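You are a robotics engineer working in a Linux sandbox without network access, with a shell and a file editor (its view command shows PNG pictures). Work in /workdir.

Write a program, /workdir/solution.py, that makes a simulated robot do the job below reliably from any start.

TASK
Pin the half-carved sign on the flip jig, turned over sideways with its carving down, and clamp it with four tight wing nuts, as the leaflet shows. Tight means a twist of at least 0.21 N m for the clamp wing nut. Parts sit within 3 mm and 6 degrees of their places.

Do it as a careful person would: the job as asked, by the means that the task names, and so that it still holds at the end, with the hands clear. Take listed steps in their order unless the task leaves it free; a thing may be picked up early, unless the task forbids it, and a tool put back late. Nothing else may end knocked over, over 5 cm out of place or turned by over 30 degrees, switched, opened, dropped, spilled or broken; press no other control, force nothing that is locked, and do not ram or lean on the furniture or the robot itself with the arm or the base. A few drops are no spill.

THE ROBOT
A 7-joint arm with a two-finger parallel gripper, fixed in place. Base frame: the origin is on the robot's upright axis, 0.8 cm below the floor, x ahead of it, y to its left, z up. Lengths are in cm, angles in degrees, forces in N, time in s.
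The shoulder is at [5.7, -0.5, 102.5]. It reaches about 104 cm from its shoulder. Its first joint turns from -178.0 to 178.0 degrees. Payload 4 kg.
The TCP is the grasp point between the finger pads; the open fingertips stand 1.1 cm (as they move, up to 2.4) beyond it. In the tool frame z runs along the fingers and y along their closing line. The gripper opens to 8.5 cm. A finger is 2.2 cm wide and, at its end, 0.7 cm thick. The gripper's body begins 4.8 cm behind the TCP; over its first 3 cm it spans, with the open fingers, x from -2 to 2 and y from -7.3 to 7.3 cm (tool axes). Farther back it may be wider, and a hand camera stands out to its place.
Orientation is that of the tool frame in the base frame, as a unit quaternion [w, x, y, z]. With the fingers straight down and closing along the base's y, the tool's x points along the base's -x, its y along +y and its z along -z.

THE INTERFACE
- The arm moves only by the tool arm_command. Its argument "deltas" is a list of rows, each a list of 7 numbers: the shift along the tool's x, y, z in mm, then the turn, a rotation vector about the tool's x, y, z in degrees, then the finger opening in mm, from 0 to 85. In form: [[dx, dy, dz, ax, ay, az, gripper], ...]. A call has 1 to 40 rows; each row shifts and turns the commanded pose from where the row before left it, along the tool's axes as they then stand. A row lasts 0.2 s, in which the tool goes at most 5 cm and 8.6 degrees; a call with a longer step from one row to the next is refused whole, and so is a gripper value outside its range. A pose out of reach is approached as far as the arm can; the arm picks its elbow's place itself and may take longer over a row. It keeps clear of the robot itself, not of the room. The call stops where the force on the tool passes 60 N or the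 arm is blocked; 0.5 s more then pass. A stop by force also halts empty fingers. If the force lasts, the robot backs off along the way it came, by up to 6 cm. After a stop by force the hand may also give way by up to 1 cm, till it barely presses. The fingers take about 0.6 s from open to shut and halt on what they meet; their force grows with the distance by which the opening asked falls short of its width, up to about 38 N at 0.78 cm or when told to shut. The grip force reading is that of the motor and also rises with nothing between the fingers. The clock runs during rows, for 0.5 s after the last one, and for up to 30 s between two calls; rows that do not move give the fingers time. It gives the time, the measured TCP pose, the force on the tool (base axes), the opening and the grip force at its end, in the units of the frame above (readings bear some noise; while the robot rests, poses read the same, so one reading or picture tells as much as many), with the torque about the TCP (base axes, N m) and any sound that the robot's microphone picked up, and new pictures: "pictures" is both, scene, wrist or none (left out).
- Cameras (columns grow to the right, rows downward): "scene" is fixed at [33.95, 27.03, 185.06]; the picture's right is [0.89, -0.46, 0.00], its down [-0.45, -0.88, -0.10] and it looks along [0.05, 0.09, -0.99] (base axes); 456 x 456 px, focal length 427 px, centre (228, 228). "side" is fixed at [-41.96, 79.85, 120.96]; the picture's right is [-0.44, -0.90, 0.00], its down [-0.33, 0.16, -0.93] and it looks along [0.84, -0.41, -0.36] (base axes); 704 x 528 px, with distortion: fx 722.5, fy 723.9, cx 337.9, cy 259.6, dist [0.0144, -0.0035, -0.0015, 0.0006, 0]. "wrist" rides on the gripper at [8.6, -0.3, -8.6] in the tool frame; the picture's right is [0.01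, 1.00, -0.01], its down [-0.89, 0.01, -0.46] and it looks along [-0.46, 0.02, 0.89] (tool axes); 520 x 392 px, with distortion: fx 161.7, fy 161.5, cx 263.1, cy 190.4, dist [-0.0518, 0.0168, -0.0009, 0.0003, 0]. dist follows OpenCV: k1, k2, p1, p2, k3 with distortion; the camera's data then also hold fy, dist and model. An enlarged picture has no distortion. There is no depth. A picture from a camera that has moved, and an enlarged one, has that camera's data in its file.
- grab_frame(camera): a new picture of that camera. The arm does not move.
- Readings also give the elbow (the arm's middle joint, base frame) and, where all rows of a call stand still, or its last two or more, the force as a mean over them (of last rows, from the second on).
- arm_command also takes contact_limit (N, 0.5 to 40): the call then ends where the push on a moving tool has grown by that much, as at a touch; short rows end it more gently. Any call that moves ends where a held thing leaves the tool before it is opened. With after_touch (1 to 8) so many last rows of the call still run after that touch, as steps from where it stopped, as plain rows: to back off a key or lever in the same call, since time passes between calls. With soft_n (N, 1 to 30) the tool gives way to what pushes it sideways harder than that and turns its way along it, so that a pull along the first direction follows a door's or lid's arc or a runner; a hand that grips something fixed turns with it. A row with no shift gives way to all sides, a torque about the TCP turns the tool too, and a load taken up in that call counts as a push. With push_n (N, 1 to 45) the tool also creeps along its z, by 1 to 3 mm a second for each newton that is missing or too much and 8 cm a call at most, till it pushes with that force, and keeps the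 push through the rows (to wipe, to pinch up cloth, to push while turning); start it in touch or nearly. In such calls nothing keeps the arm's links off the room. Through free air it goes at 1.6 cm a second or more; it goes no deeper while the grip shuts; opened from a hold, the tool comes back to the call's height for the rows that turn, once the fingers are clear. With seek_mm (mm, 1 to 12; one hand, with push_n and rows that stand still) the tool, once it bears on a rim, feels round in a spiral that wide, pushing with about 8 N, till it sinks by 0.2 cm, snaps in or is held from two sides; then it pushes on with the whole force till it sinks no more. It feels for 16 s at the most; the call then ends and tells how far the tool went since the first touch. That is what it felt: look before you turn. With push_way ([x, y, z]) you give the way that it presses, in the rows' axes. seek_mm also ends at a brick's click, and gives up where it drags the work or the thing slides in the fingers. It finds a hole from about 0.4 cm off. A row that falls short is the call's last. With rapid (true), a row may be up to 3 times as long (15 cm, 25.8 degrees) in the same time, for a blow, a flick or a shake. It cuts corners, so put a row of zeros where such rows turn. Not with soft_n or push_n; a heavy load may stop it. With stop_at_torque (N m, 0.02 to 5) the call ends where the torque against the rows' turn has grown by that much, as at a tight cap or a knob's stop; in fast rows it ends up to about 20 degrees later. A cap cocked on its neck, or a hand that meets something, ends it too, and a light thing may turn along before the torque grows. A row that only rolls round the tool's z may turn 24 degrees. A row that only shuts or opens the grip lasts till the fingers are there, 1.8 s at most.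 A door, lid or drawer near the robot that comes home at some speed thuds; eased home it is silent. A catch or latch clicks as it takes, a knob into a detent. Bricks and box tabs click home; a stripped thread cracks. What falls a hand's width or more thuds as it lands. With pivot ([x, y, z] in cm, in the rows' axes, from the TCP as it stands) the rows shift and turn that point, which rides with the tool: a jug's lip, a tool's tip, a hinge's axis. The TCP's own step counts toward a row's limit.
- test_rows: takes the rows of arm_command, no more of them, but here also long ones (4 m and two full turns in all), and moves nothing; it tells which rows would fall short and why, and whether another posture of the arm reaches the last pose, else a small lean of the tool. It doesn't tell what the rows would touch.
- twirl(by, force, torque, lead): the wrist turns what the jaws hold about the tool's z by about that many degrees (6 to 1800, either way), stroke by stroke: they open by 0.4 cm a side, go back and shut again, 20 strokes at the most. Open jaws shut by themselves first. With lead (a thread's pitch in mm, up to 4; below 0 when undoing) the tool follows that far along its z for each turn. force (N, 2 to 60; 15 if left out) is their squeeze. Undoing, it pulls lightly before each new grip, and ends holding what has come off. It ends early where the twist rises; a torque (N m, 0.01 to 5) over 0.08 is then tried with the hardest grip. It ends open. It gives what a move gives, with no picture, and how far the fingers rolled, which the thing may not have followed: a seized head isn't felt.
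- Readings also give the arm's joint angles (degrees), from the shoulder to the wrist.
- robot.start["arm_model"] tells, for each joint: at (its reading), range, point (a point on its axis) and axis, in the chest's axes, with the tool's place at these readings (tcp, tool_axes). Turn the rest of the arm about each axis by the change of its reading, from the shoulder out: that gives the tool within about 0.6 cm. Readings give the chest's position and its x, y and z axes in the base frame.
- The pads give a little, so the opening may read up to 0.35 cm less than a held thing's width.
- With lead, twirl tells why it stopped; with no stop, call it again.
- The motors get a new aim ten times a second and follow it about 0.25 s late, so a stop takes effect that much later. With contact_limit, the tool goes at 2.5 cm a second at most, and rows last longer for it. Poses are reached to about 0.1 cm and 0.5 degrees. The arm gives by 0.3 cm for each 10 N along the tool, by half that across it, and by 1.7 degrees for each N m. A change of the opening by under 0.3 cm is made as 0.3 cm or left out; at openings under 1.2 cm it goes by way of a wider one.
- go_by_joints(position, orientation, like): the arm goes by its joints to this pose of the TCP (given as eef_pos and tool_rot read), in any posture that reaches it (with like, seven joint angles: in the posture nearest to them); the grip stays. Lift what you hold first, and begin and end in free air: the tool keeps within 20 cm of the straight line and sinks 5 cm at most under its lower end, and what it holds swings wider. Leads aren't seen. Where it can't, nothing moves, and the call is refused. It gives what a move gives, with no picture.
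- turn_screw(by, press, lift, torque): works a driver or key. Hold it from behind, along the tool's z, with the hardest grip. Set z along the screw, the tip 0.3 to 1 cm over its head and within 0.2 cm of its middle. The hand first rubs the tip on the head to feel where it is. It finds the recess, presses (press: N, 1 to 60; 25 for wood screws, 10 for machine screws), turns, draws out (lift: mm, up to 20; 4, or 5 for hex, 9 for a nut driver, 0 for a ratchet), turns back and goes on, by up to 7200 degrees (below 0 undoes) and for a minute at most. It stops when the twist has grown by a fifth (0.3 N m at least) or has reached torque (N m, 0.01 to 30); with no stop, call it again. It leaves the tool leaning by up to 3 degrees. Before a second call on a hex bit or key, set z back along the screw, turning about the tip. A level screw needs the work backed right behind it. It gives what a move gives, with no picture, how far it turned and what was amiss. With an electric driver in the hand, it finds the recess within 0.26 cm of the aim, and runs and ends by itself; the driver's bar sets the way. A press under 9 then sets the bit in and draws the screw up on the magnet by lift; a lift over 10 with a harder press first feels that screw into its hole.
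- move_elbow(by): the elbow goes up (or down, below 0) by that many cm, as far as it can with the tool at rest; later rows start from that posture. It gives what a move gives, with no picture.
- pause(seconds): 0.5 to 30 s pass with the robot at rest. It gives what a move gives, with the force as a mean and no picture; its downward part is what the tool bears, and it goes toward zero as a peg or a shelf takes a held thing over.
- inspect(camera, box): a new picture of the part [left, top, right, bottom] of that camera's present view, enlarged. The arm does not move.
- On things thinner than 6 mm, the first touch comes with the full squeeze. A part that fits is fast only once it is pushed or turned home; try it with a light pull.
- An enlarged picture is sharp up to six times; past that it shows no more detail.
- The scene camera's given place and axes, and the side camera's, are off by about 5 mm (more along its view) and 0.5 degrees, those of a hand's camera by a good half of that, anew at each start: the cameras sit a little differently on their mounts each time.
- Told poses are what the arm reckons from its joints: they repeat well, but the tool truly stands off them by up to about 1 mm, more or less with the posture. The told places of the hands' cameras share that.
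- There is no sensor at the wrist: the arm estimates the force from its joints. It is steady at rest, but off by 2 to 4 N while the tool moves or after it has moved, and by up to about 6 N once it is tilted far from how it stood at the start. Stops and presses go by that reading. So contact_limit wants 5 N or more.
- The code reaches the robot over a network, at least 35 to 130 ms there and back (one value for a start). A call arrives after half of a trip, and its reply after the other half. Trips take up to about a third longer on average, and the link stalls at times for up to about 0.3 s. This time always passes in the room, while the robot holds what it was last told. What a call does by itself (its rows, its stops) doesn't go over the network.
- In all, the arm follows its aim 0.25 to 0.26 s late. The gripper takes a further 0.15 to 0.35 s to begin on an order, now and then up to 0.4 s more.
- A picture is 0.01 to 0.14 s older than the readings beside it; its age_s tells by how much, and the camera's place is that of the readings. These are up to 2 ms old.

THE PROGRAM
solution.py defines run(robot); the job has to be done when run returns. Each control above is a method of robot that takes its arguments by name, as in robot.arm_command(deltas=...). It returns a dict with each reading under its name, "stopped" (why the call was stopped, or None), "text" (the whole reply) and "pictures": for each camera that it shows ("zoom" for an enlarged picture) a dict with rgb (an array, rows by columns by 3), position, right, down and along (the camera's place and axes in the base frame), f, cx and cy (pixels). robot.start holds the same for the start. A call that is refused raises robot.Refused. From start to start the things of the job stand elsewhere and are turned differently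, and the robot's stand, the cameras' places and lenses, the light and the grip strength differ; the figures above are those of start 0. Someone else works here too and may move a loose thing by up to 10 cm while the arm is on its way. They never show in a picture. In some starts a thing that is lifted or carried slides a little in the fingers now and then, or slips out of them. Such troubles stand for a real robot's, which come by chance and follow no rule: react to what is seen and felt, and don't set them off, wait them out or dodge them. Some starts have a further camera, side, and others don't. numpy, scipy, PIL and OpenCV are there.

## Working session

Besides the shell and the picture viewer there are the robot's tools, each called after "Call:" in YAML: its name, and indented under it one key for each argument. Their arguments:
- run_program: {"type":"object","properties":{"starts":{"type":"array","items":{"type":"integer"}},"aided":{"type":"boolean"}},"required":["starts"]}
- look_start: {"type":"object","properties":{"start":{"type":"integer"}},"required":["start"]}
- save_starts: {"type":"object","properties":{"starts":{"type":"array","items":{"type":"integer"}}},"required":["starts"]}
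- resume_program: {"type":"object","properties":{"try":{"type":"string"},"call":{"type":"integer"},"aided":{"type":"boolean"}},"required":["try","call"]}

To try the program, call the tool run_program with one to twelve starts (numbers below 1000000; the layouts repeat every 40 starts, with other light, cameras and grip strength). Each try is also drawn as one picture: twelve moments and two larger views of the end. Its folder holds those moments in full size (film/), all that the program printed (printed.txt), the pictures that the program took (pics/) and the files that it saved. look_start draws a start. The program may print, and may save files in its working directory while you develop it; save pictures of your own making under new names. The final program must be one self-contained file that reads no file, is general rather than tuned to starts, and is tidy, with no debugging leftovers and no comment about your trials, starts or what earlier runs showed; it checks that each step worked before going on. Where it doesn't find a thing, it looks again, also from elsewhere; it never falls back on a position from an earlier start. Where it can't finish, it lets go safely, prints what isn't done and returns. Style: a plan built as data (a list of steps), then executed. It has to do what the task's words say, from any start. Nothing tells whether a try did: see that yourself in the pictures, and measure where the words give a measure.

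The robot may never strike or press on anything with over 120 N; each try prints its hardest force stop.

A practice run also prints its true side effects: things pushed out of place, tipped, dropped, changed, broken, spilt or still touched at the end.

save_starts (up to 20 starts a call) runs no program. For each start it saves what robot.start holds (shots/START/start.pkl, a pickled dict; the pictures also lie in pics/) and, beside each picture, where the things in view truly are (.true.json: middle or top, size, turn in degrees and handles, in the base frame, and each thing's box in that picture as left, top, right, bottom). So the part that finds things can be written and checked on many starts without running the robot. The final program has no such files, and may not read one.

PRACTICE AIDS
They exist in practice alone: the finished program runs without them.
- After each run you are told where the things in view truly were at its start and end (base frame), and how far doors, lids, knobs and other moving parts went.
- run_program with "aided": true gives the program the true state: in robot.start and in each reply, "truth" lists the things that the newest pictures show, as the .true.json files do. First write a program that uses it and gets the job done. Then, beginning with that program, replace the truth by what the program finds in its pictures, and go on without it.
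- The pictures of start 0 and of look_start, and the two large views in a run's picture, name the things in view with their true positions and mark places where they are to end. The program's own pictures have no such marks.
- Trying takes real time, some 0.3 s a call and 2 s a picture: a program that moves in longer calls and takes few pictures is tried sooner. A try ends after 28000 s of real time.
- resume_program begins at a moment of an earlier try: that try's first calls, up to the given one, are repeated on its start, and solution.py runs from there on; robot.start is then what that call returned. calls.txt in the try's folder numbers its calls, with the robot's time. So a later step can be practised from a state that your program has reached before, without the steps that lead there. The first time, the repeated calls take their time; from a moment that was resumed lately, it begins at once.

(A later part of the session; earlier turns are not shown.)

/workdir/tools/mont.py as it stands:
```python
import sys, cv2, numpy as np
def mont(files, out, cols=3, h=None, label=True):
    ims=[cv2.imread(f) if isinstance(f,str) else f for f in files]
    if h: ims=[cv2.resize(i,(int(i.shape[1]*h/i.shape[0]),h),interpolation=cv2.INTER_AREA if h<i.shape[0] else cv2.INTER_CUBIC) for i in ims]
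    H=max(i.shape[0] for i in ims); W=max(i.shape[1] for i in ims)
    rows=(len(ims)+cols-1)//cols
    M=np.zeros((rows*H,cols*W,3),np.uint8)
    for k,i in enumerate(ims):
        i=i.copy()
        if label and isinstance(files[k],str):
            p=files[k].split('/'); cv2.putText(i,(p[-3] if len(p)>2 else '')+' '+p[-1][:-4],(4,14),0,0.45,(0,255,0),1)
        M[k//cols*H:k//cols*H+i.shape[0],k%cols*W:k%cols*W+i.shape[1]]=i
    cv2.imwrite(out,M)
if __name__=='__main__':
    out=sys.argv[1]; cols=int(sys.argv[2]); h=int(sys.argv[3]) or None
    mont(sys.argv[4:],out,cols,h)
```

Call:
run_program:
  starts: [1000,1001,1002,1003,1004,1005,1006,1007,1008,1009,1010,1011]

```text
start 1000: the program ran to its end; ended at 1156 s after 645 calls; force stops 0; side effects: none; picture: runs/049_start1000/film.png
truly, at the start (base frame, cm): flip jig middle [41.7, 48.5, 79.1], turned -49.0 degrees; half-carved sign middle [27.2, 75.4, 81.0], turned -62.0 degrees; dowel pin middle [48.6, 24.8, 77.4], turned 136.0 degrees; dowel pin middle [53.9, 17.1, 77.4], turned 160.0 degrees; toe clamp middle [47.7, 21.1, 77.6], turned -114.0 degrees; toe clamp middle [70.7, 23.8, 77.6], turned 114.0 degrees; toe clamp middle [77.5, 35.2, 75.8], turned -74.0 degrees; toe clamp middle [67.3, 27.9, 77.6], turned 82.0 degrees; clamp wing nut middle [53.4, 31.6, 77.2], turned 57.0 degrees; clamp wing nut middle [59.8, 28.9, 77.2], turned 58.0 degrees; clamp wing nut middle [61.0, 8.9, 75.5], turned -123.0 degrees; clamp wing nut middle [57.1, 22.5, 77.2], turned -155.0 degrees; clamp board middle [60.1, 27.2, 75.7], turned -55.0 degrees
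truly, at the end (base frame, cm): flip jig middle [41.7, 48.5, 79.1], turned -49.0 degrees; half-carved sign middle [41.7, 48.5, 81.2], turned 131.0 degrees; dowel pin middle [46.9, 52.9, 81.2], turned 145.0 degrees; dowel pin middle [36.5, 44.0, 81.2], turned -158.0 degrees; toe clamp middle [52.0, 52.2, 81.6], turned -49.0 degrees; toe clamp middle [46.9, 58.2, 81.6], turned -49.0 degrees; toe clamp middle [36.4, 38.7, 81.6], turned 131.0 degrees; toe clamp middle [31.2, 44.6, 81.6], turned 130.0 degrees; clamp wing nut middle [47.0, 58.2, 83.3], turned 67.0 degrees; clamp wing nut middle [52.1, 52.2, 83.3], turned 79.0 degrees; clamp wing nut middle [31.2, 44.7, 83.3], turned -105.0 degrees; clamp wing nut middle [36.4, 38.7, 83.3], turned -115.0 degrees; clamp board middle [60.1, 27.2, 75.7], turned -55.0 degrees; batten board middle [27.5, 73.8, 77.6], turned -44.0 degrees; leaflet middle [69.2, 67.2, 88.1], turned -47.0 degrees
The sign is pinned and clamped.

start 1001: the program ran to its end; ended at 1501 s after 774 calls; force stops 0; side effects: none; picture: runs/049_start1001/film.png
truly, at the start (base frame, cm): flip jig middle [38.2, 37.7, 78.8], turned -49.0 degrees; half-carved sign middle [21.7, 57.2, 80.7], turned -86.0 degrees; dowel pin middle [48.0, 16.3, 77.1], turned 22.0 degrees; dowel pin middle [53.9, 9.0, 77.1], turned 125.0 degrees; toe clamp middle [54.4, 25.6, 77.2], turned 155.0 degrees; toe clamp middle [62.6, 3.5, 75.5], turned 51.0 degrees; toe clamp middle [65.9, 31.3, 77.2], turned 142.0 degrees; toe clamp middle [64.6, 18.3, 77.2], turned 58.0 degrees; clamp wing nut middle [44.1, 17.8, 76.9], turned 55.0 degrees; clamp wing nut middle [57.5, 17.0, 76.9], turned 2.0 degrees; clamp wing nut middle [50.4, 9.4, 76.9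], turned 149.0 degrees; clamp wing nut middle [72.3, 7.3, 75.1], turned 4.0 degrees; batten board middle [21.8, 59.8, 77.3], turned -40.0 degrees
truly, at the end (base frame, cm): flip jig middle [38.2, 37.7, 78.8], turned -49.0 degrees; half-carved sign middle [38.2, 37.7, 80.9], turned 131.0 degrees; dowel pin middle [33.0, 33.2, 80.9], turned 67.0 degrees; dowel pin middle [43.4, 42.2, 80.9], turned 161.0 degrees; toe clamp middle [48.7, 41.5, 81.3], turned -50.0 degrees; toe clamp middle [32.9, 27.8, 81.3], turned 131.0 degrees; toe clamp middle [27.6, 33.9, 81.3], turned 131.0 degrees; toe clamp middle [43.5, 47.5, 81.3], turned -50.0 degrees; clamp wing nut middle [48.7, 41.5, 83.0], turned -101.0 degrees; clamp wing nut middle [27.7, 33.9, 83.0], turned 91.0 degrees; clamp wing nut middle [43.5, 47.5, 83.0], turned -90.0 degrees; clamp wing nut middle [32.8, 27.9, 83.0], turned 79.0 degrees; clamp board middle [59.5, 19.5, 75.3], turned -51.0 degrees; batten board middle [21.8, 59.8, 77.3], turned -40.0 degrees; leaflet middle [68.2, 52.4, 87.7], turned -47.0 degrees
The sign is pinned and clamped.

start 1002: the program ran to its end; ended at 1178 s after 672 calls; force stops 0; side effects: none; picture: runs/049_start1002/film.png
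truly, at the start (base frame, cm): flip jig middle [42.6, 46.7, 78.2], turned -50.0 degrees; half-carved sign middle [22.7, 56.4, 80.1], turned -16.0 degrees; dowel pin middle [49.6, 23.3, 76.5], turned 3.0 degrees; dowel pin middle [56.7, 17.4, 76.5], turned -148.0 degrees; toe clamp middle [53.9, 36.0, 76.7], turned 60.0 degrees; toe clamp middle [60.2, 14.3, 76.7], turned 19.0 degrees; toe clamp middle [64.4, 37.1, 76.7], turned -89.0 degrees; toe clamp middle [66.5, 26.3, 76.7], turned -136.0 degrees; clamp wing nut middle [52.6, 21.5, 76.4], turned 78.0 degrees; clamp wing nut middle [47.9, 26.4, 76.4], turned -174.0 degrees; clamp wing nut middle [68.4, 18.4, 74.6], turned -173.0 degrees; clamp wing nut middle [73.3, 23.6, 74.6], turned 29.0 degrees; batten board middle [23.3, 59.0, 76.8], turned -35.0 degrees
truly, at the end (base frame, cm): flip jig middle [42.8, 46.6, 78.2], turned -50.0 degrees; half-carved sign middle [42.8, 46.6, 80.3], turned 130.0 degrees; dowel pin middle [47.9, 50.9, 80.3], turned 23.0 degrees; dowel pin middle [37.6, 42.3, 80.3], turned -81.0 degrees; toe clamp middle [32.5, 43.0, 80.7], turned 130.0 degrees; toe clamp middle [37.4, 37.0, 80.7], turned 130.0 degrees; toe clamp middle [53.0, 50.1, 80.7], turned -50.0 degrees; toe clamp middle [48.1, 56.1, 80.7], turned -50.0 degrees; clamp wing nut middle [53.0, 50.1, 82.3], turned 36.0 degrees; clamp wing nut middle [32.5, 43.0, 82.3], turned 35.0 degrees; clamp wing nut middle [37.4, 37.1, 82.3], turned 29.0 degrees; clamp wing nut middle [48.1, 56.1, 82.3], turned 34.0 degrees; clamp board middle [60.0, 28.6, 74.8], turned -40.0 degrees; batten board middle [23.3, 59.0, 76.8], turned -35.0 degrees; leaflet middle [63.3, 64.0, 87.2], turned -50.0 degrees
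put on clamp 1: a part is no longer where it was measured
The sign is pinned and clamped.

start 1003: the program ran to its end; ended at 1348 s after 730 calls; force stops 0; side effects: none; picture: runs/049_start1003/film.png
truly, at the start (base frame, cm): flip jig middle [52.3, 42.4, 78.0], turned -44.0 degrees; half-carved sign middle [43.8, 66.0, 79.7], turned 29.0 degrees; dowel pin middle [56.5, 18.3, 76.3], turned -14.0 degrees; dowel pin middle [61.5, 10.6, 76.3], turned 103.0 degrees; toe clamp middle [62.5, 27.3, 76.5], turned -93.0 degrees; toe clamp middle [86.2, 15.6, 74.8], turned 28.0 degrees; toe clamp middle [73.1, 28.9, 76.5], turned -106.0 degrees; toe clamp middle [76.6, 16.6, 76.5], turned 117.0 degrees; clamp wing nut middle [66.7, 19.4, 76.2], turned 154.0 degrees; clamp wing nut middle [55.7, 14.4, 76.2], turned -62.0 degrees; clamp wing nut middle [72.5, 6.2, 74.4], turned -169.0 degrees; clamp wing nut middle [66.6, 14.4, 76.2], turned -163.0 degrees; clamp board middle [68.0, 20.3, 74.6], turned -57.0 degrees
truly, at the end (base frame, cm): 
The sign is pinned and clamped.

start 1004: the program ran to its end; ended at 1407 s after 734 calls; force stops 0; side effects: none; picture: runs/049_start1004/film.png
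truly, at the start (base frame, cm): flip jig middle [41.4, 38.4, 79.4], turned -54.0 degrees; half-carved sign middle [26.0, 65.4, 81.0], turned -152.0 degrees; dowel pin middle [46.5, 15.9, 77.6], turned -35.0 degrees; dowel pin middle [52.0, 7.9, 77.6], turned 18.0 degrees; toe clamp middle [51.3, 30.5, 76.5], turned 136.0 degrees; toe clamp middle [63.4, 14.0, 77.8], turned -72.0 degrees; toe clamp middle [76.9, 23.0, 76.2], turned 69.0 degrees; toe clamp middle [72.3, 17.6, 77.8], turned -17.0 degrees; clamp wing nut middle [43.8, 22.5, 76.4], turned -151.0 degrees; clamp wing nut middle [63.9, 25.4, 77.5], turned -85.0 degrees; clamp wing nut middle [67.7, 22.8, 77.5], turned 10.0 degrees; clamp wing nut middle [53.5, 3.5, 77.5], turned 62.0 degrees; batten board middle [28.1, 64.4, 77.6], turned -63.0 degrees
truly, at the end (base frame, cm): flip jig middle [41.4, 38.4, 79.4], turned -54.0 degrees; half-carved sign middle [41.4, 38.4, 81.6], turned 126.0 degrees; dowel pin middle [47.2, 42.6, 81.6], turned -2.0 degrees; dowel pin middle [35.6, 34.2, 81.6], turned 53.0 degrees; toe clamp middle [47.8, 48.0, 82.0], turned -54.0 degrees; toe clamp middle [52.6, 41.4, 82.0], turned -54.0 degrees; toe clamp middle [35.0, 28.7, 82.0], turned 126.0 degrees; toe clamp middle [30.2, 35.3, 82.0], turned 126.0 degrees; clamp wing nut middle [35.0, 28.8, 83.8], turned 145.0 degrees; clamp wing nut middle [30.2, 35.4, 83.8], turned -35.0 degrees; clamp wing nut middle [47.8, 48.0, 83.8], turned -34.0 degrees; clamp wing nut middle [52.6, 41.4, 83.8], turned -51.0 degrees; clamp board middle [58.6, 18.3, 75.8], turned -56.0 degrees; batten board middle [28.1, 64.4, 77.6], turned -63.0 degrees; leaflet middle [70.3, 54.6, 88.2], turned -63.0 degrees
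put on clamp 1: a part is not where it was seen
The sign is pinned and clamped.

start 1005: the program ran to its end; ended at 1187 s after 650 calls; force stops 0; side effects: none; picture: runs/049_start1005/film.png
truly, at the start (base frame, cm): flip jig middle [35.7, 40.3, 77.6], turned -50.0 degrees; half-carved sign middle [13.4, 59.7, 79.9], turned 117.0 degrees; dowel pin middle [39.6, 18.4, 75.8], turned 38.0 degrees; dowel pin middle [44.9, 10.4, 75.8], turned 34.0 degrees; toe clamp middle [52.2, 30.0, 76.0], turned -160.0 degrees; toe clamp middle [58.6, 23.3, 76.0], turned -1.0 degrees; toe clamp middle [66.0, 36.0, 74.2], turned 130.0 degrees; toe clamp middle [58.0, 13.4, 76.0], turned -28.0 degrees; clamp wing nut middle [40.4, 14.0, 75.6], turned 128.0 degrees; clamp wing nut middle [47.3, 17.1, 75.6], turned 87.0 degrees; clamp wing nut middle [51.8, 6.1, 73.8], turned 58.0 degrees; clamp wing nut middle [45.4, 6.3, 75.6], turned 162.0 degrees; clamp board middle [51.6, 20.5, 74.0], turned -57.0 degrees
truly, at the end (base frame, cm): flip jig middle [35.7, 40.3, 77.6], turned -50.0 degrees; half-carved sign middle [35.6, 40.3, 79.7], turned 130.0 degrees; dowel pin middle [41.0, 44.8, 79.7], turned 61.0 degrees; dowel pin middle [30.3, 35.8, 79.7], turned 70.0 degrees; toe clamp middle [41.2, 50.3, 80.1], turned -49.0 degrees; toe clamp middle [24.9, 36.5, 80.1], turned 130.0 degrees; toe clamp middle [30.1, 30.4, 80.1], turned 130.0 degrees; toe clamp middle [46.5, 44.1, 80.1], turned -49.0 degrees; clamp wing nut middle [24.9, 36.5, 81.8], turned 89.0 degrees; clamp wing nut middle [46.4, 44.0, 81.8], turned 75.0 degrees; clamp wing nut middle [30.1, 30.4, 81.8], turned 75.0 degrees; clamp wing nut middle [41.2, 50.2, 81.8], turned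 73.0 degrees; clamp board middle [51.6, 20.5, 74.0], turned -57.0 degrees; batten board middle [15.1, 60.7, 76.2], turned -47.0 degrees; leaflet middle [57.4, 62.5, 86.4], turned -60.0 degrees
The sign is pinned and clamped.

start 1006: the program ran to its end; ended at 1253 s after 697 calls; force stops 0; side effects: none; picture: runs/049_start1006/film.png
truly, at the start (base frame, cm): flip jig middle [39.0, 47.4, 77.3], turned -43.0 degrees; half-carved sign middle [22.0, 64.7, 80.0], turned -12.0 degrees; dowel pin middle [52.0, 22.6, 75.7], turned -81.0 degrees; dowel pin middle [59.0, 17.6, 75.7], turned -139.0 degrees; toe clamp middle [64.6, 35.2, 75.8], turned -56.0 degrees; toe clamp middle [70.9, 16.2, 74.2], turned 103.0 degrees; toe clamp middle [76.9, 42.5, 74.2], turned 130.0 degrees; toe clamp middle [78.2, 28.9, 74.2], turned 131.0 degrees; clamp wing nut middle [47.6, 22.9, 75.5], turned 3.0 degrees; clamp wing nut middle [57.0, 35.8, 75.5], turned 20.0 degrees; clamp wing nut middle [59.9, 24.5, 75.5], turned 48.0 degrees; clamp wing nut middle [72.4, 30.2, 75.5], turned 75.0 degrees; clamp board middle [61.4, 28.4, 74.1], turned -35.0 degrees
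truly, at the end (base frame, cm): flip jig middle [39.0, 47.2, 77.3], turned -43.0 degrees; half-carved sign middle [39.0, 47.2, 79.2], turned 137.0 degrees; dowel pin middle [43.4, 51.8, 79.3], turned -62.0 degrees; dowel pin middle [34.7, 42.5, 79.3], turned -109.0 degrees; toe clamp middle [29.8, 42.7, 79.6], turned 136.0 degrees; toe clamp middle [48.3, 51.7, 79.6], turned -44.0 degrees; toe clamp middle [43.0, 56.8, 79.6], turned -44.0 degrees; toe clamp middle [35.1, 37.6, 79.6], turned 137.0 degrees; clamp wing nut middle [48.3, 51.7, 81.2], turned 65.0 degrees; clamp wing nut middle [43.0, 56.7, 81.2], turned 79.0 degrees; clamp wing nut middle [29.7, 42.6, 81.2], turned -102.0 degrees; clamp wing nut middle [35.1, 37.6, 81.2], turned -120.0 degrees; clamp board middle [61.4, 28.4, 74.1], turned -35.0 degrees; batten board middle [19.7, 64.8, 76.3], turned -41.0 degrees; leaflet middle [62.2, 65.7, 86.5], turned -39.0 degrees
screw down nut 3: a part is not where it was seen
The sign is pinned and clamped.

start 1007: the program ran to its end; ended at 1429 s after 753 calls; force stops 0; side effects: none; picture: runs/049_start1007/film.png
truly, at the start (base frame, cm): flip jig middle [50.3, 28.3, 77.4], turned -46.0 degrees; half-carved sign middle [46.6, 56.6, 79.7], turned -55.0 degrees; dowel pin middle [57.0, 1.3, 75.8], turned 165.0 degrees; dowel pin middle [61.2, -6.0, 75.8], turned 125.0 degrees; toe clamp middle [69.3, 10.1, 75.9], turned -33.0 degrees; toe clamp middle [71.1, 1.2, 75.9], turned -109.0 degrees; toe clamp middle [84.3, 5.2, 74.3], turned 20.0 degrees; toe clamp middle [76.6, 5.0, 75.9], turned 78.0 degrees; clamp wing nut middle [58.5, -10.3, 74.0], turned -112.0 degrees; clamp wing nut middle [53.4, 4.2, 75.6], turned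 -127.0 degrees; clamp wing nut middle [68.7, -9.0, 74.6], turned 35.0 degrees; clamp wing nut middle [80.5, -7.8, 74.0], turned 65.0 degrees
truly, at the end (base frame, cm): flip jig middle [50.1, 28.0, 77.4], turned -45.0 degrees; half-carved sign middle [50.1, 28.0, 79.3], turned 135.0 degrees; dowel pin middle [45.7, 23.6, 79.3], turned -162.0 degrees; dowel pin middle [54.6, 32.4, 79.3], turned 157.0 degrees; toe clamp middle [54.3, 37.2, 79.6], turned -45.0 degrees; toe clamp middle [41.0, 23.9, 79.6], turned 135.0 degrees; toe clamp middle [45.9, 18.9, 79.6], turned 135.0 degrees; toe clamp middle [59.4, 32.1, 79.6], turned -45.0 degrees; clamp wing nut middle [46.0, 18.8, 81.1], turned -48.0 degrees; clamp wing nut middle [59.4, 32.1, 81.1], turned -55.0 degrees; clamp wing nut middle [54.3, 37.2, 81.1], turned 147.0 degrees; clamp wing nut middle [40.9, 23.9, 81.1], turned 128.0 degrees; clamp board middle [67.7, 2.6, 74.2], turned -60.0 degrees; batten board middle [46.7, 55.2, 76.3], turned -82.0 degrees; leaflet middle [82.4, 44.0, 86.7], turned -63.0 degrees
The sign is pinned and clamped.

start 1008: the program ran to its end; ended at 1423 s after 750 calls; force stops 0; side effects: none; picture: runs/049_start1008/film.png
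truly, at the start (base frame, cm): flip jig middle [31.9, 45.9, 79.2], turned 130.0 degrees; half-carved sign middle [16.1, 63.6, 81.0], turned 123.0 degrees; dowel pin middle [43.5, 19.1, 77.5], turned 36.0 degrees; dowel pin middle [50.7, 13.3, 77.5], turned 170.0 degrees; toe clamp middle [53.5, 39.0, 77.6], turned -142.0 degrees; toe clamp middle [56.4, 11.7, 77.6], turned -11.0 degrees; toe clamp middle [74.1, 32.2, 75.9], turned 137.0 degrees; toe clamp middle [61.3, 30.7, 77.6], turned 8.0 degrees; clamp wing nut middle [45.6, 26.2, 77.3], turned -10.0 degrees; clamp wing nut middle [56.4, 31.3, 77.3], turned -54.0 degrees; clamp wing nut middle [56.4, 20.1, 77.3], turned 83.0 degrees; clamp wing nut middle [69.5, 21.5, 75.5], turned -50.0 degrees; clamp board middle [53.8, 24.7, 75.8], turned -38.0 degrees
truly, at the end (base frame, cm): flip jig middle [31.9, 45.8, 79.2], turned 130.0 degrees; half-carved sign middle [31.9, 45.8, 81.3], turned -50.0 degrees; dowel pin middle [37.1, 50.2, 81.3], turned 60.0 degrees; dowel pin middle [26.7, 41.5, 81.3], turned -145.0 degrees; toe clamp middle [26.5, 36.3, 81.6], turned 130.0 degrees; toe clamp middle [21.5, 42.2, 81.6], turned 130.0 degrees; toe clamp middle [37.5, 55.5, 81.6], turned -50.0 degrees; toe clamp middle [42.4, 49.5, 81.6], turned -51.0 degrees; clamp wing nut middle [21.5, 42.2, 83.3], turned -87.0 degrees; clamp wing nut middle [26.5, 36.2, 83.3], turned -79.0 degrees; clamp wing nut middle [42.3, 49.4, 83.3], turned 84.0 degrees; clamp wing nut middle [37.3, 55.4, 83.3], turned -81.0 degrees; leaflet middle [56.6, 66.9, 88.1], turned -35.0 degrees; batten board middle [17.1, 64.2, 77.6], turned -47.0 degrees; clamp board middle [53.8, 24.7, 75.8], turned -38.0 degrees
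screw down nut 4: a part is no longer where it was measured
The sign is pinned and clamped.

start 1009: the program ran to its end; ended at 1592 s after 820 calls; force stops 0; side effects: none; picture: runs/049_start1009/film.png
truly, at the start (base frame, cm): flip jig middle [26.3, 54.1, 77.8], turned -35.0 degrees; half-carved sign middle [6.4, 68.0, 79.7], turned -105.0 degrees; dowel pin middle [38.2, 34.5, 76.1], turned 179.0 degrees; dowel pin middle [45.7, 29.1, 76.1], turned 43.0 degrees; toe clamp middle [43.3, 47.6, 76.2], turned -37.0 degrees; toe clamp middle [60.1, 36.5, 75.6], turned -179.0 degrees; toe clamp middle [50.3, 52.3, 76.2], turned -9.0 degrees; toe clamp middle [62.7, 44.4, 76.2], turned -18.0 degrees; clamp wing nut middle [38.9, 30.3, 75.9], turned -13.0 degrees; clamp wing nut middle [48.1, 40.9, 75.9], turned 15.0 degrees; clamp wing nut middle [52.4, 29.7, 75.9], turned 158.0 degrees; clamp wing nut middle [52.9, 40.3, 75.9], turned -6.0 degrees
truly, at the end (base frame, cm): flip jig middle [26.3, 54.2, 77.8], turned -35.0 degrees; half-carved sign middle [26.4, 54.2, 79.9], turned 145.0 degrees; dowel pin middle [30.2, 59.7, 79.9], turned -151.0 degrees; dowel pin middle [22.4, 48.7, 79.9], turned 86.0 degrees; toe clamp middle [35.4, 60.3, 80.2], turned -36.0 degrees; toe clamp middle [23.6, 43.6, 80.2], turned 145.0 degrees; toe clamp middle [17.3, 48.1, 80.2], turned 145.0 degrees; toe clamp middle [29.1, 64.8, 80.2], turned -35.0 degrees; clamp wing nut middle [23.6, 43.5, 81.9], turned -84.0 degrees; clamp wing nut middle [35.4, 60.3, 81.9], turned -95.0 degrees; clamp wing nut middle [29.1, 64.8, 81.9], turned 94.0 degrees; clamp wing nut middle [17.2, 48.1, 81.9], turned -89.0 degrees; clamp board middle [48.2,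 40.6, 74.4], turned -36.0 degrees; batten board middle [5.3, 67.8, 76.3], turned -15.0 degrees; leaflet middle [49.4, 71.7, 86.8], turned -34.0 degrees
The sign is pinned and clamped.

start 1010: the program ran to its end; ended at 1483 s after 769 calls; force stops 0; side effects: none; picture: runs/049_start1010/film.png
truly, at the start (base frame, cm): flip jig middle [38.2, 41.7, 77.9], turned -39.0 degrees; half-carved sign middle [8.3, 55.2, 79.7], turned -176.0 degrees; dowel pin middle [48.0, 22.4, 76.2], turned 127.0 degrees; dowel pin middle [55.4, 16.9, 76.2], turned -10.0 degrees; toe clamp middle [56.8, 24.0, 76.3], turned 151.0 degrees; toe clamp middle [69.6, 26.5, 76.3], turned 50.0 degrees; toe clamp middle [64.9, 36.7, 76.3], turned 138.0 degrees; toe clamp middle [68.8, 17.0, 74.6], turned 54.0 degrees; clamp wing nut middle [42.5, 21.2, 74.9], turned -43.0 degrees; clamp wing nut middle [49.8, 19.9, 76.0], turned 3.0 degrees; clamp wing nut middle [74.7, 27.5, 74.3], turned -140.0 degrees; clamp wing nut middle [60.3, 11.7, 74.3], turned 92.0 degrees; clamp board middle [58.1, 28.3, 74.5], turned -37.0 degrees
truly, at the end (base frame, cm): flip jig middle [38.2, 41.8, 77.9], turned -38.0 degrees; half-carved sign middle [38.2, 41.8, 79.9], turned 142.0 degrees; dowel pin middle [34.0, 36.5, 79.9], turned 105.0 degrees; dowel pin middle [42.4, 47.0, 79.9], turned 28.0 degrees; toe clamp middle [28.8, 36.1, 80.3], turned 142.0 degrees; toe clamp middle [41.5, 52.2, 80.3], turned -38.0 degrees; toe clamp middle [47.6, 47.4, 80.3], turned -38.0 degrees; toe clamp middle [34.9, 31.3, 80.3], turned 142.0 degrees; clamp wing nut middle [41.5, 52.2, 82.0], turned 129.0 degrees; clamp wing nut middle [47.6, 47.3, 82.0], turned -50.0 degrees; clamp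 wing nut middle [28.8, 36.2, 82.0], turned -51.0 degrees; clamp wing nut middle [34.9, 31.3, 82.0], turned 130.0 degrees; clamp board middle [58.1, 28.3, 74.5], turned -37.0 degrees; batten board middle [10.5, 54.8, 76.3], turned -56.0 degrees; leaflet middle [63.4, 64.8, 86.9], turned -42.0 degrees
put on clamp 1: a part is not where it was seen
The sign is pinned and clamped.

start 1011: the program ran to its end; ended at 1312 s after 675 calls; force stops 0; side effects: none; picture: runs/049_start1011/film.png
truly, at the start (base frame, cm): flip jig middle [32.4, 38.5, 78.5], turned 133.0 degrees; half-carved sign middle [17.8, 54.7, 80.3], turned -69.0 degrees; dowel pin middle [40.7, 17.7, 76.7], turned 165.0 degrees; dowel pin middle [47.6, 11.3, 76.7], turned -37.0 degrees; toe clamp middle [43.8, 28.2, 76.9], turned 97.0 degrees; toe clamp middle [54.2, 16.7, 76.9], turned 86.0 degrees; toe clamp middle [65.2, 35.1, 75.1], turned 104.0 degrees; toe clamp middle [64.8, 21.6, 76.9], turned 42.0 degrees; clamp wing nut middle [52.1, 35.4, 76.5], turned 19.0 degrees; clamp wing nut middle [50.6, 24.5, 76.5], turned 153.0 degrees; clamp wing nut middle [46.3, 18.8, 76.5], turned -65.0 degrees; clamp wing nut middle [59.1, 10.3, 74.8], turned 66.0 degrees; clamp board middle [51.6, 22.5, 75.0], turned -43.0 degrees; leaflet middle [55.5, 63.8, 87.4], turned -46.0 degrees; batten board middle [16.3, 56.1, 76.9], turned -44.0 degrees
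truly, at the end (base frame, cm): flip jig middle [32.5, 38.4, 78.5], turned 132.0 degrees; half-carved sign middle [32.5, 38.4, 80.6], turned -48.0 degrees; dowel pin middle [37.6, 43.1, 80.6], turned -172.0 degrees; dowel pin middle [27.4, 33.7, 80.6], turned 3.0 degrees; toe clamp middle [22.1, 34.2, 81.0], turned 133.0 degrees; toe clamp middle [42.9, 42.6, 81.0], turned -47.0 degrees; toe clamp middle [27.4, 28.3, 81.0], turned 132.0 degrees; toe clamp middle [37.6, 48.4, 81.0], turned -48.0 degrees; clamp wing nut middle [42.9, 42.5, 82.7], turned 64.0 degrees; clamp wing nut middle [27.5, 28.4, 82.7], turned -119.0 degrees; clamp wing nut middle [22.1, 34.3, 82.7], turned 80.0 degrees; clamp wing nut middle [37.5, 48.4, 82.7], turned -117.0 degrees; leaflet middle [55.5, 63.8, 87.4], turned -46.0 degrees; batten board middle [16.3, 56.1, 76.9], turned -44.0 degrees; clamp board middle [51.6, 22.5, 75.0], turned -43.0 degrees
The sign is pinned and clamped.
```

View /workdir/runs/049_start1003/film.png

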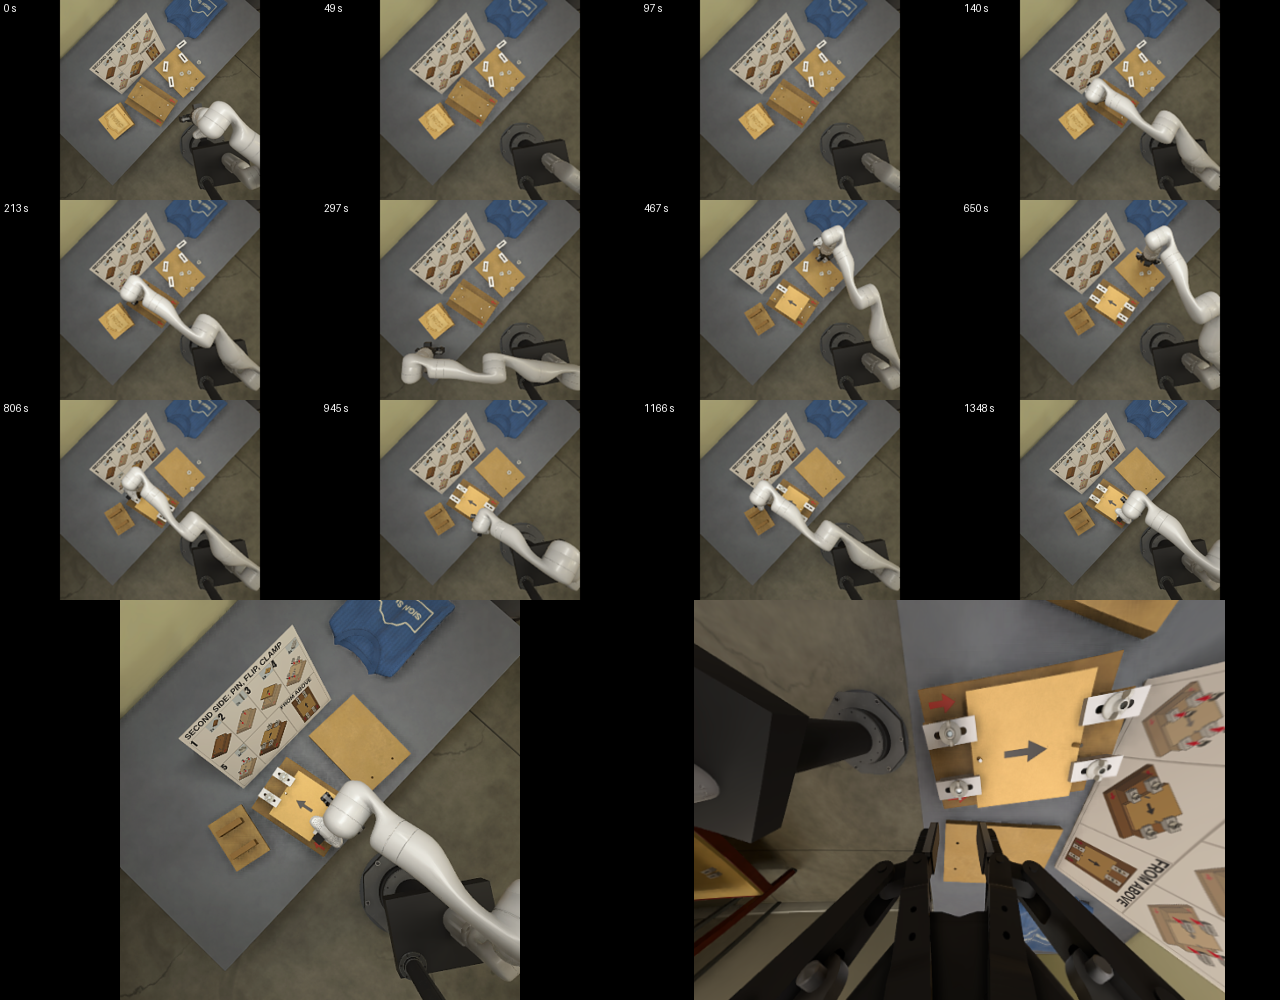

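```bash
cd /workdir; ls runs/049_start1003 runs/049_start1003/film; ls runs/049_start1003/pics | tail -6; tail -22 runs/049_start1003/calls.txt | cut -c1-260; cat tools/showf.py
```

```text
runs/049_start1003:
calls.txt
film
film.png
pics
printed.txt
solution.py

runs/049_start1003/film:
00_0s.png
01_49s.png
02_97s.png
03_140s.png
04_213s.png
05_297s.png
06_467s.png
07_650s.png
08_806s.png
09_945s.png
10_1166s.png
11_1348s.png
724_zoom.json
724_zoom.png
785_zoom.json
785_zoom.png
786_zoom.json
786_zoom.png
702 1318.6 s arm_command
703 1322.7 s arm_command
704 1323.5 s arm_command
705 1325.8 s arm_command
706 1326.9 s arm_command
707 1327.7 s arm_command
708 1328.6 s arm_command
709 1329.4 s arm_command
710 1330.3 s arm_command
711 1331.7 s arm_command
712 1333.4 s arm_command
713 1335.0 s arm_command
714 1336.5 s arm_command
715 1337.7 s arm_command
716 1340.0 s arm_command
717 1341.5 s arm_command
718 1342.4 s arm_command
719 1342.5 s inspect
720 1342.7 s inspect
721 1344.6 s arm_command
722 1346.4 s arm_command
723 1347.5 s arm_command
import sys,glob; sys.path.append('/workdir/tools')
from mont import mont
import cv2
ims=[]
for a in sys.argv[3:]:
    run,ns=a.split(':')
    calls=[(int(l.split()[0]),l.split()[1]) for l in open(f'/workdir/runs/{run}/calls.txt') if 'inspect' in l]
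    pics=sorted(glob.glob(f'/workdir/runs/{run}/pics/*_zoom.png'),key=lambda p:int(p.split('/')[-1].split('_')[0]))
    print(run,len(calls),len(pics))
    for n in ns.split(','):
        k=max(i for i,c in enumerate(calls) if c[0]<=int(n))
        im=cv2.imread(pics[k]); cv2.putText(im,f'{run[9:]}:{calls[k][0]} t{calls[k][1]}',(4,20),0,.7,(0,255,0),2); ims.append(im)
mont(ims,'/workdir/view/m.png',int(sys.argv[1]),int(sys.argv[2]))
```

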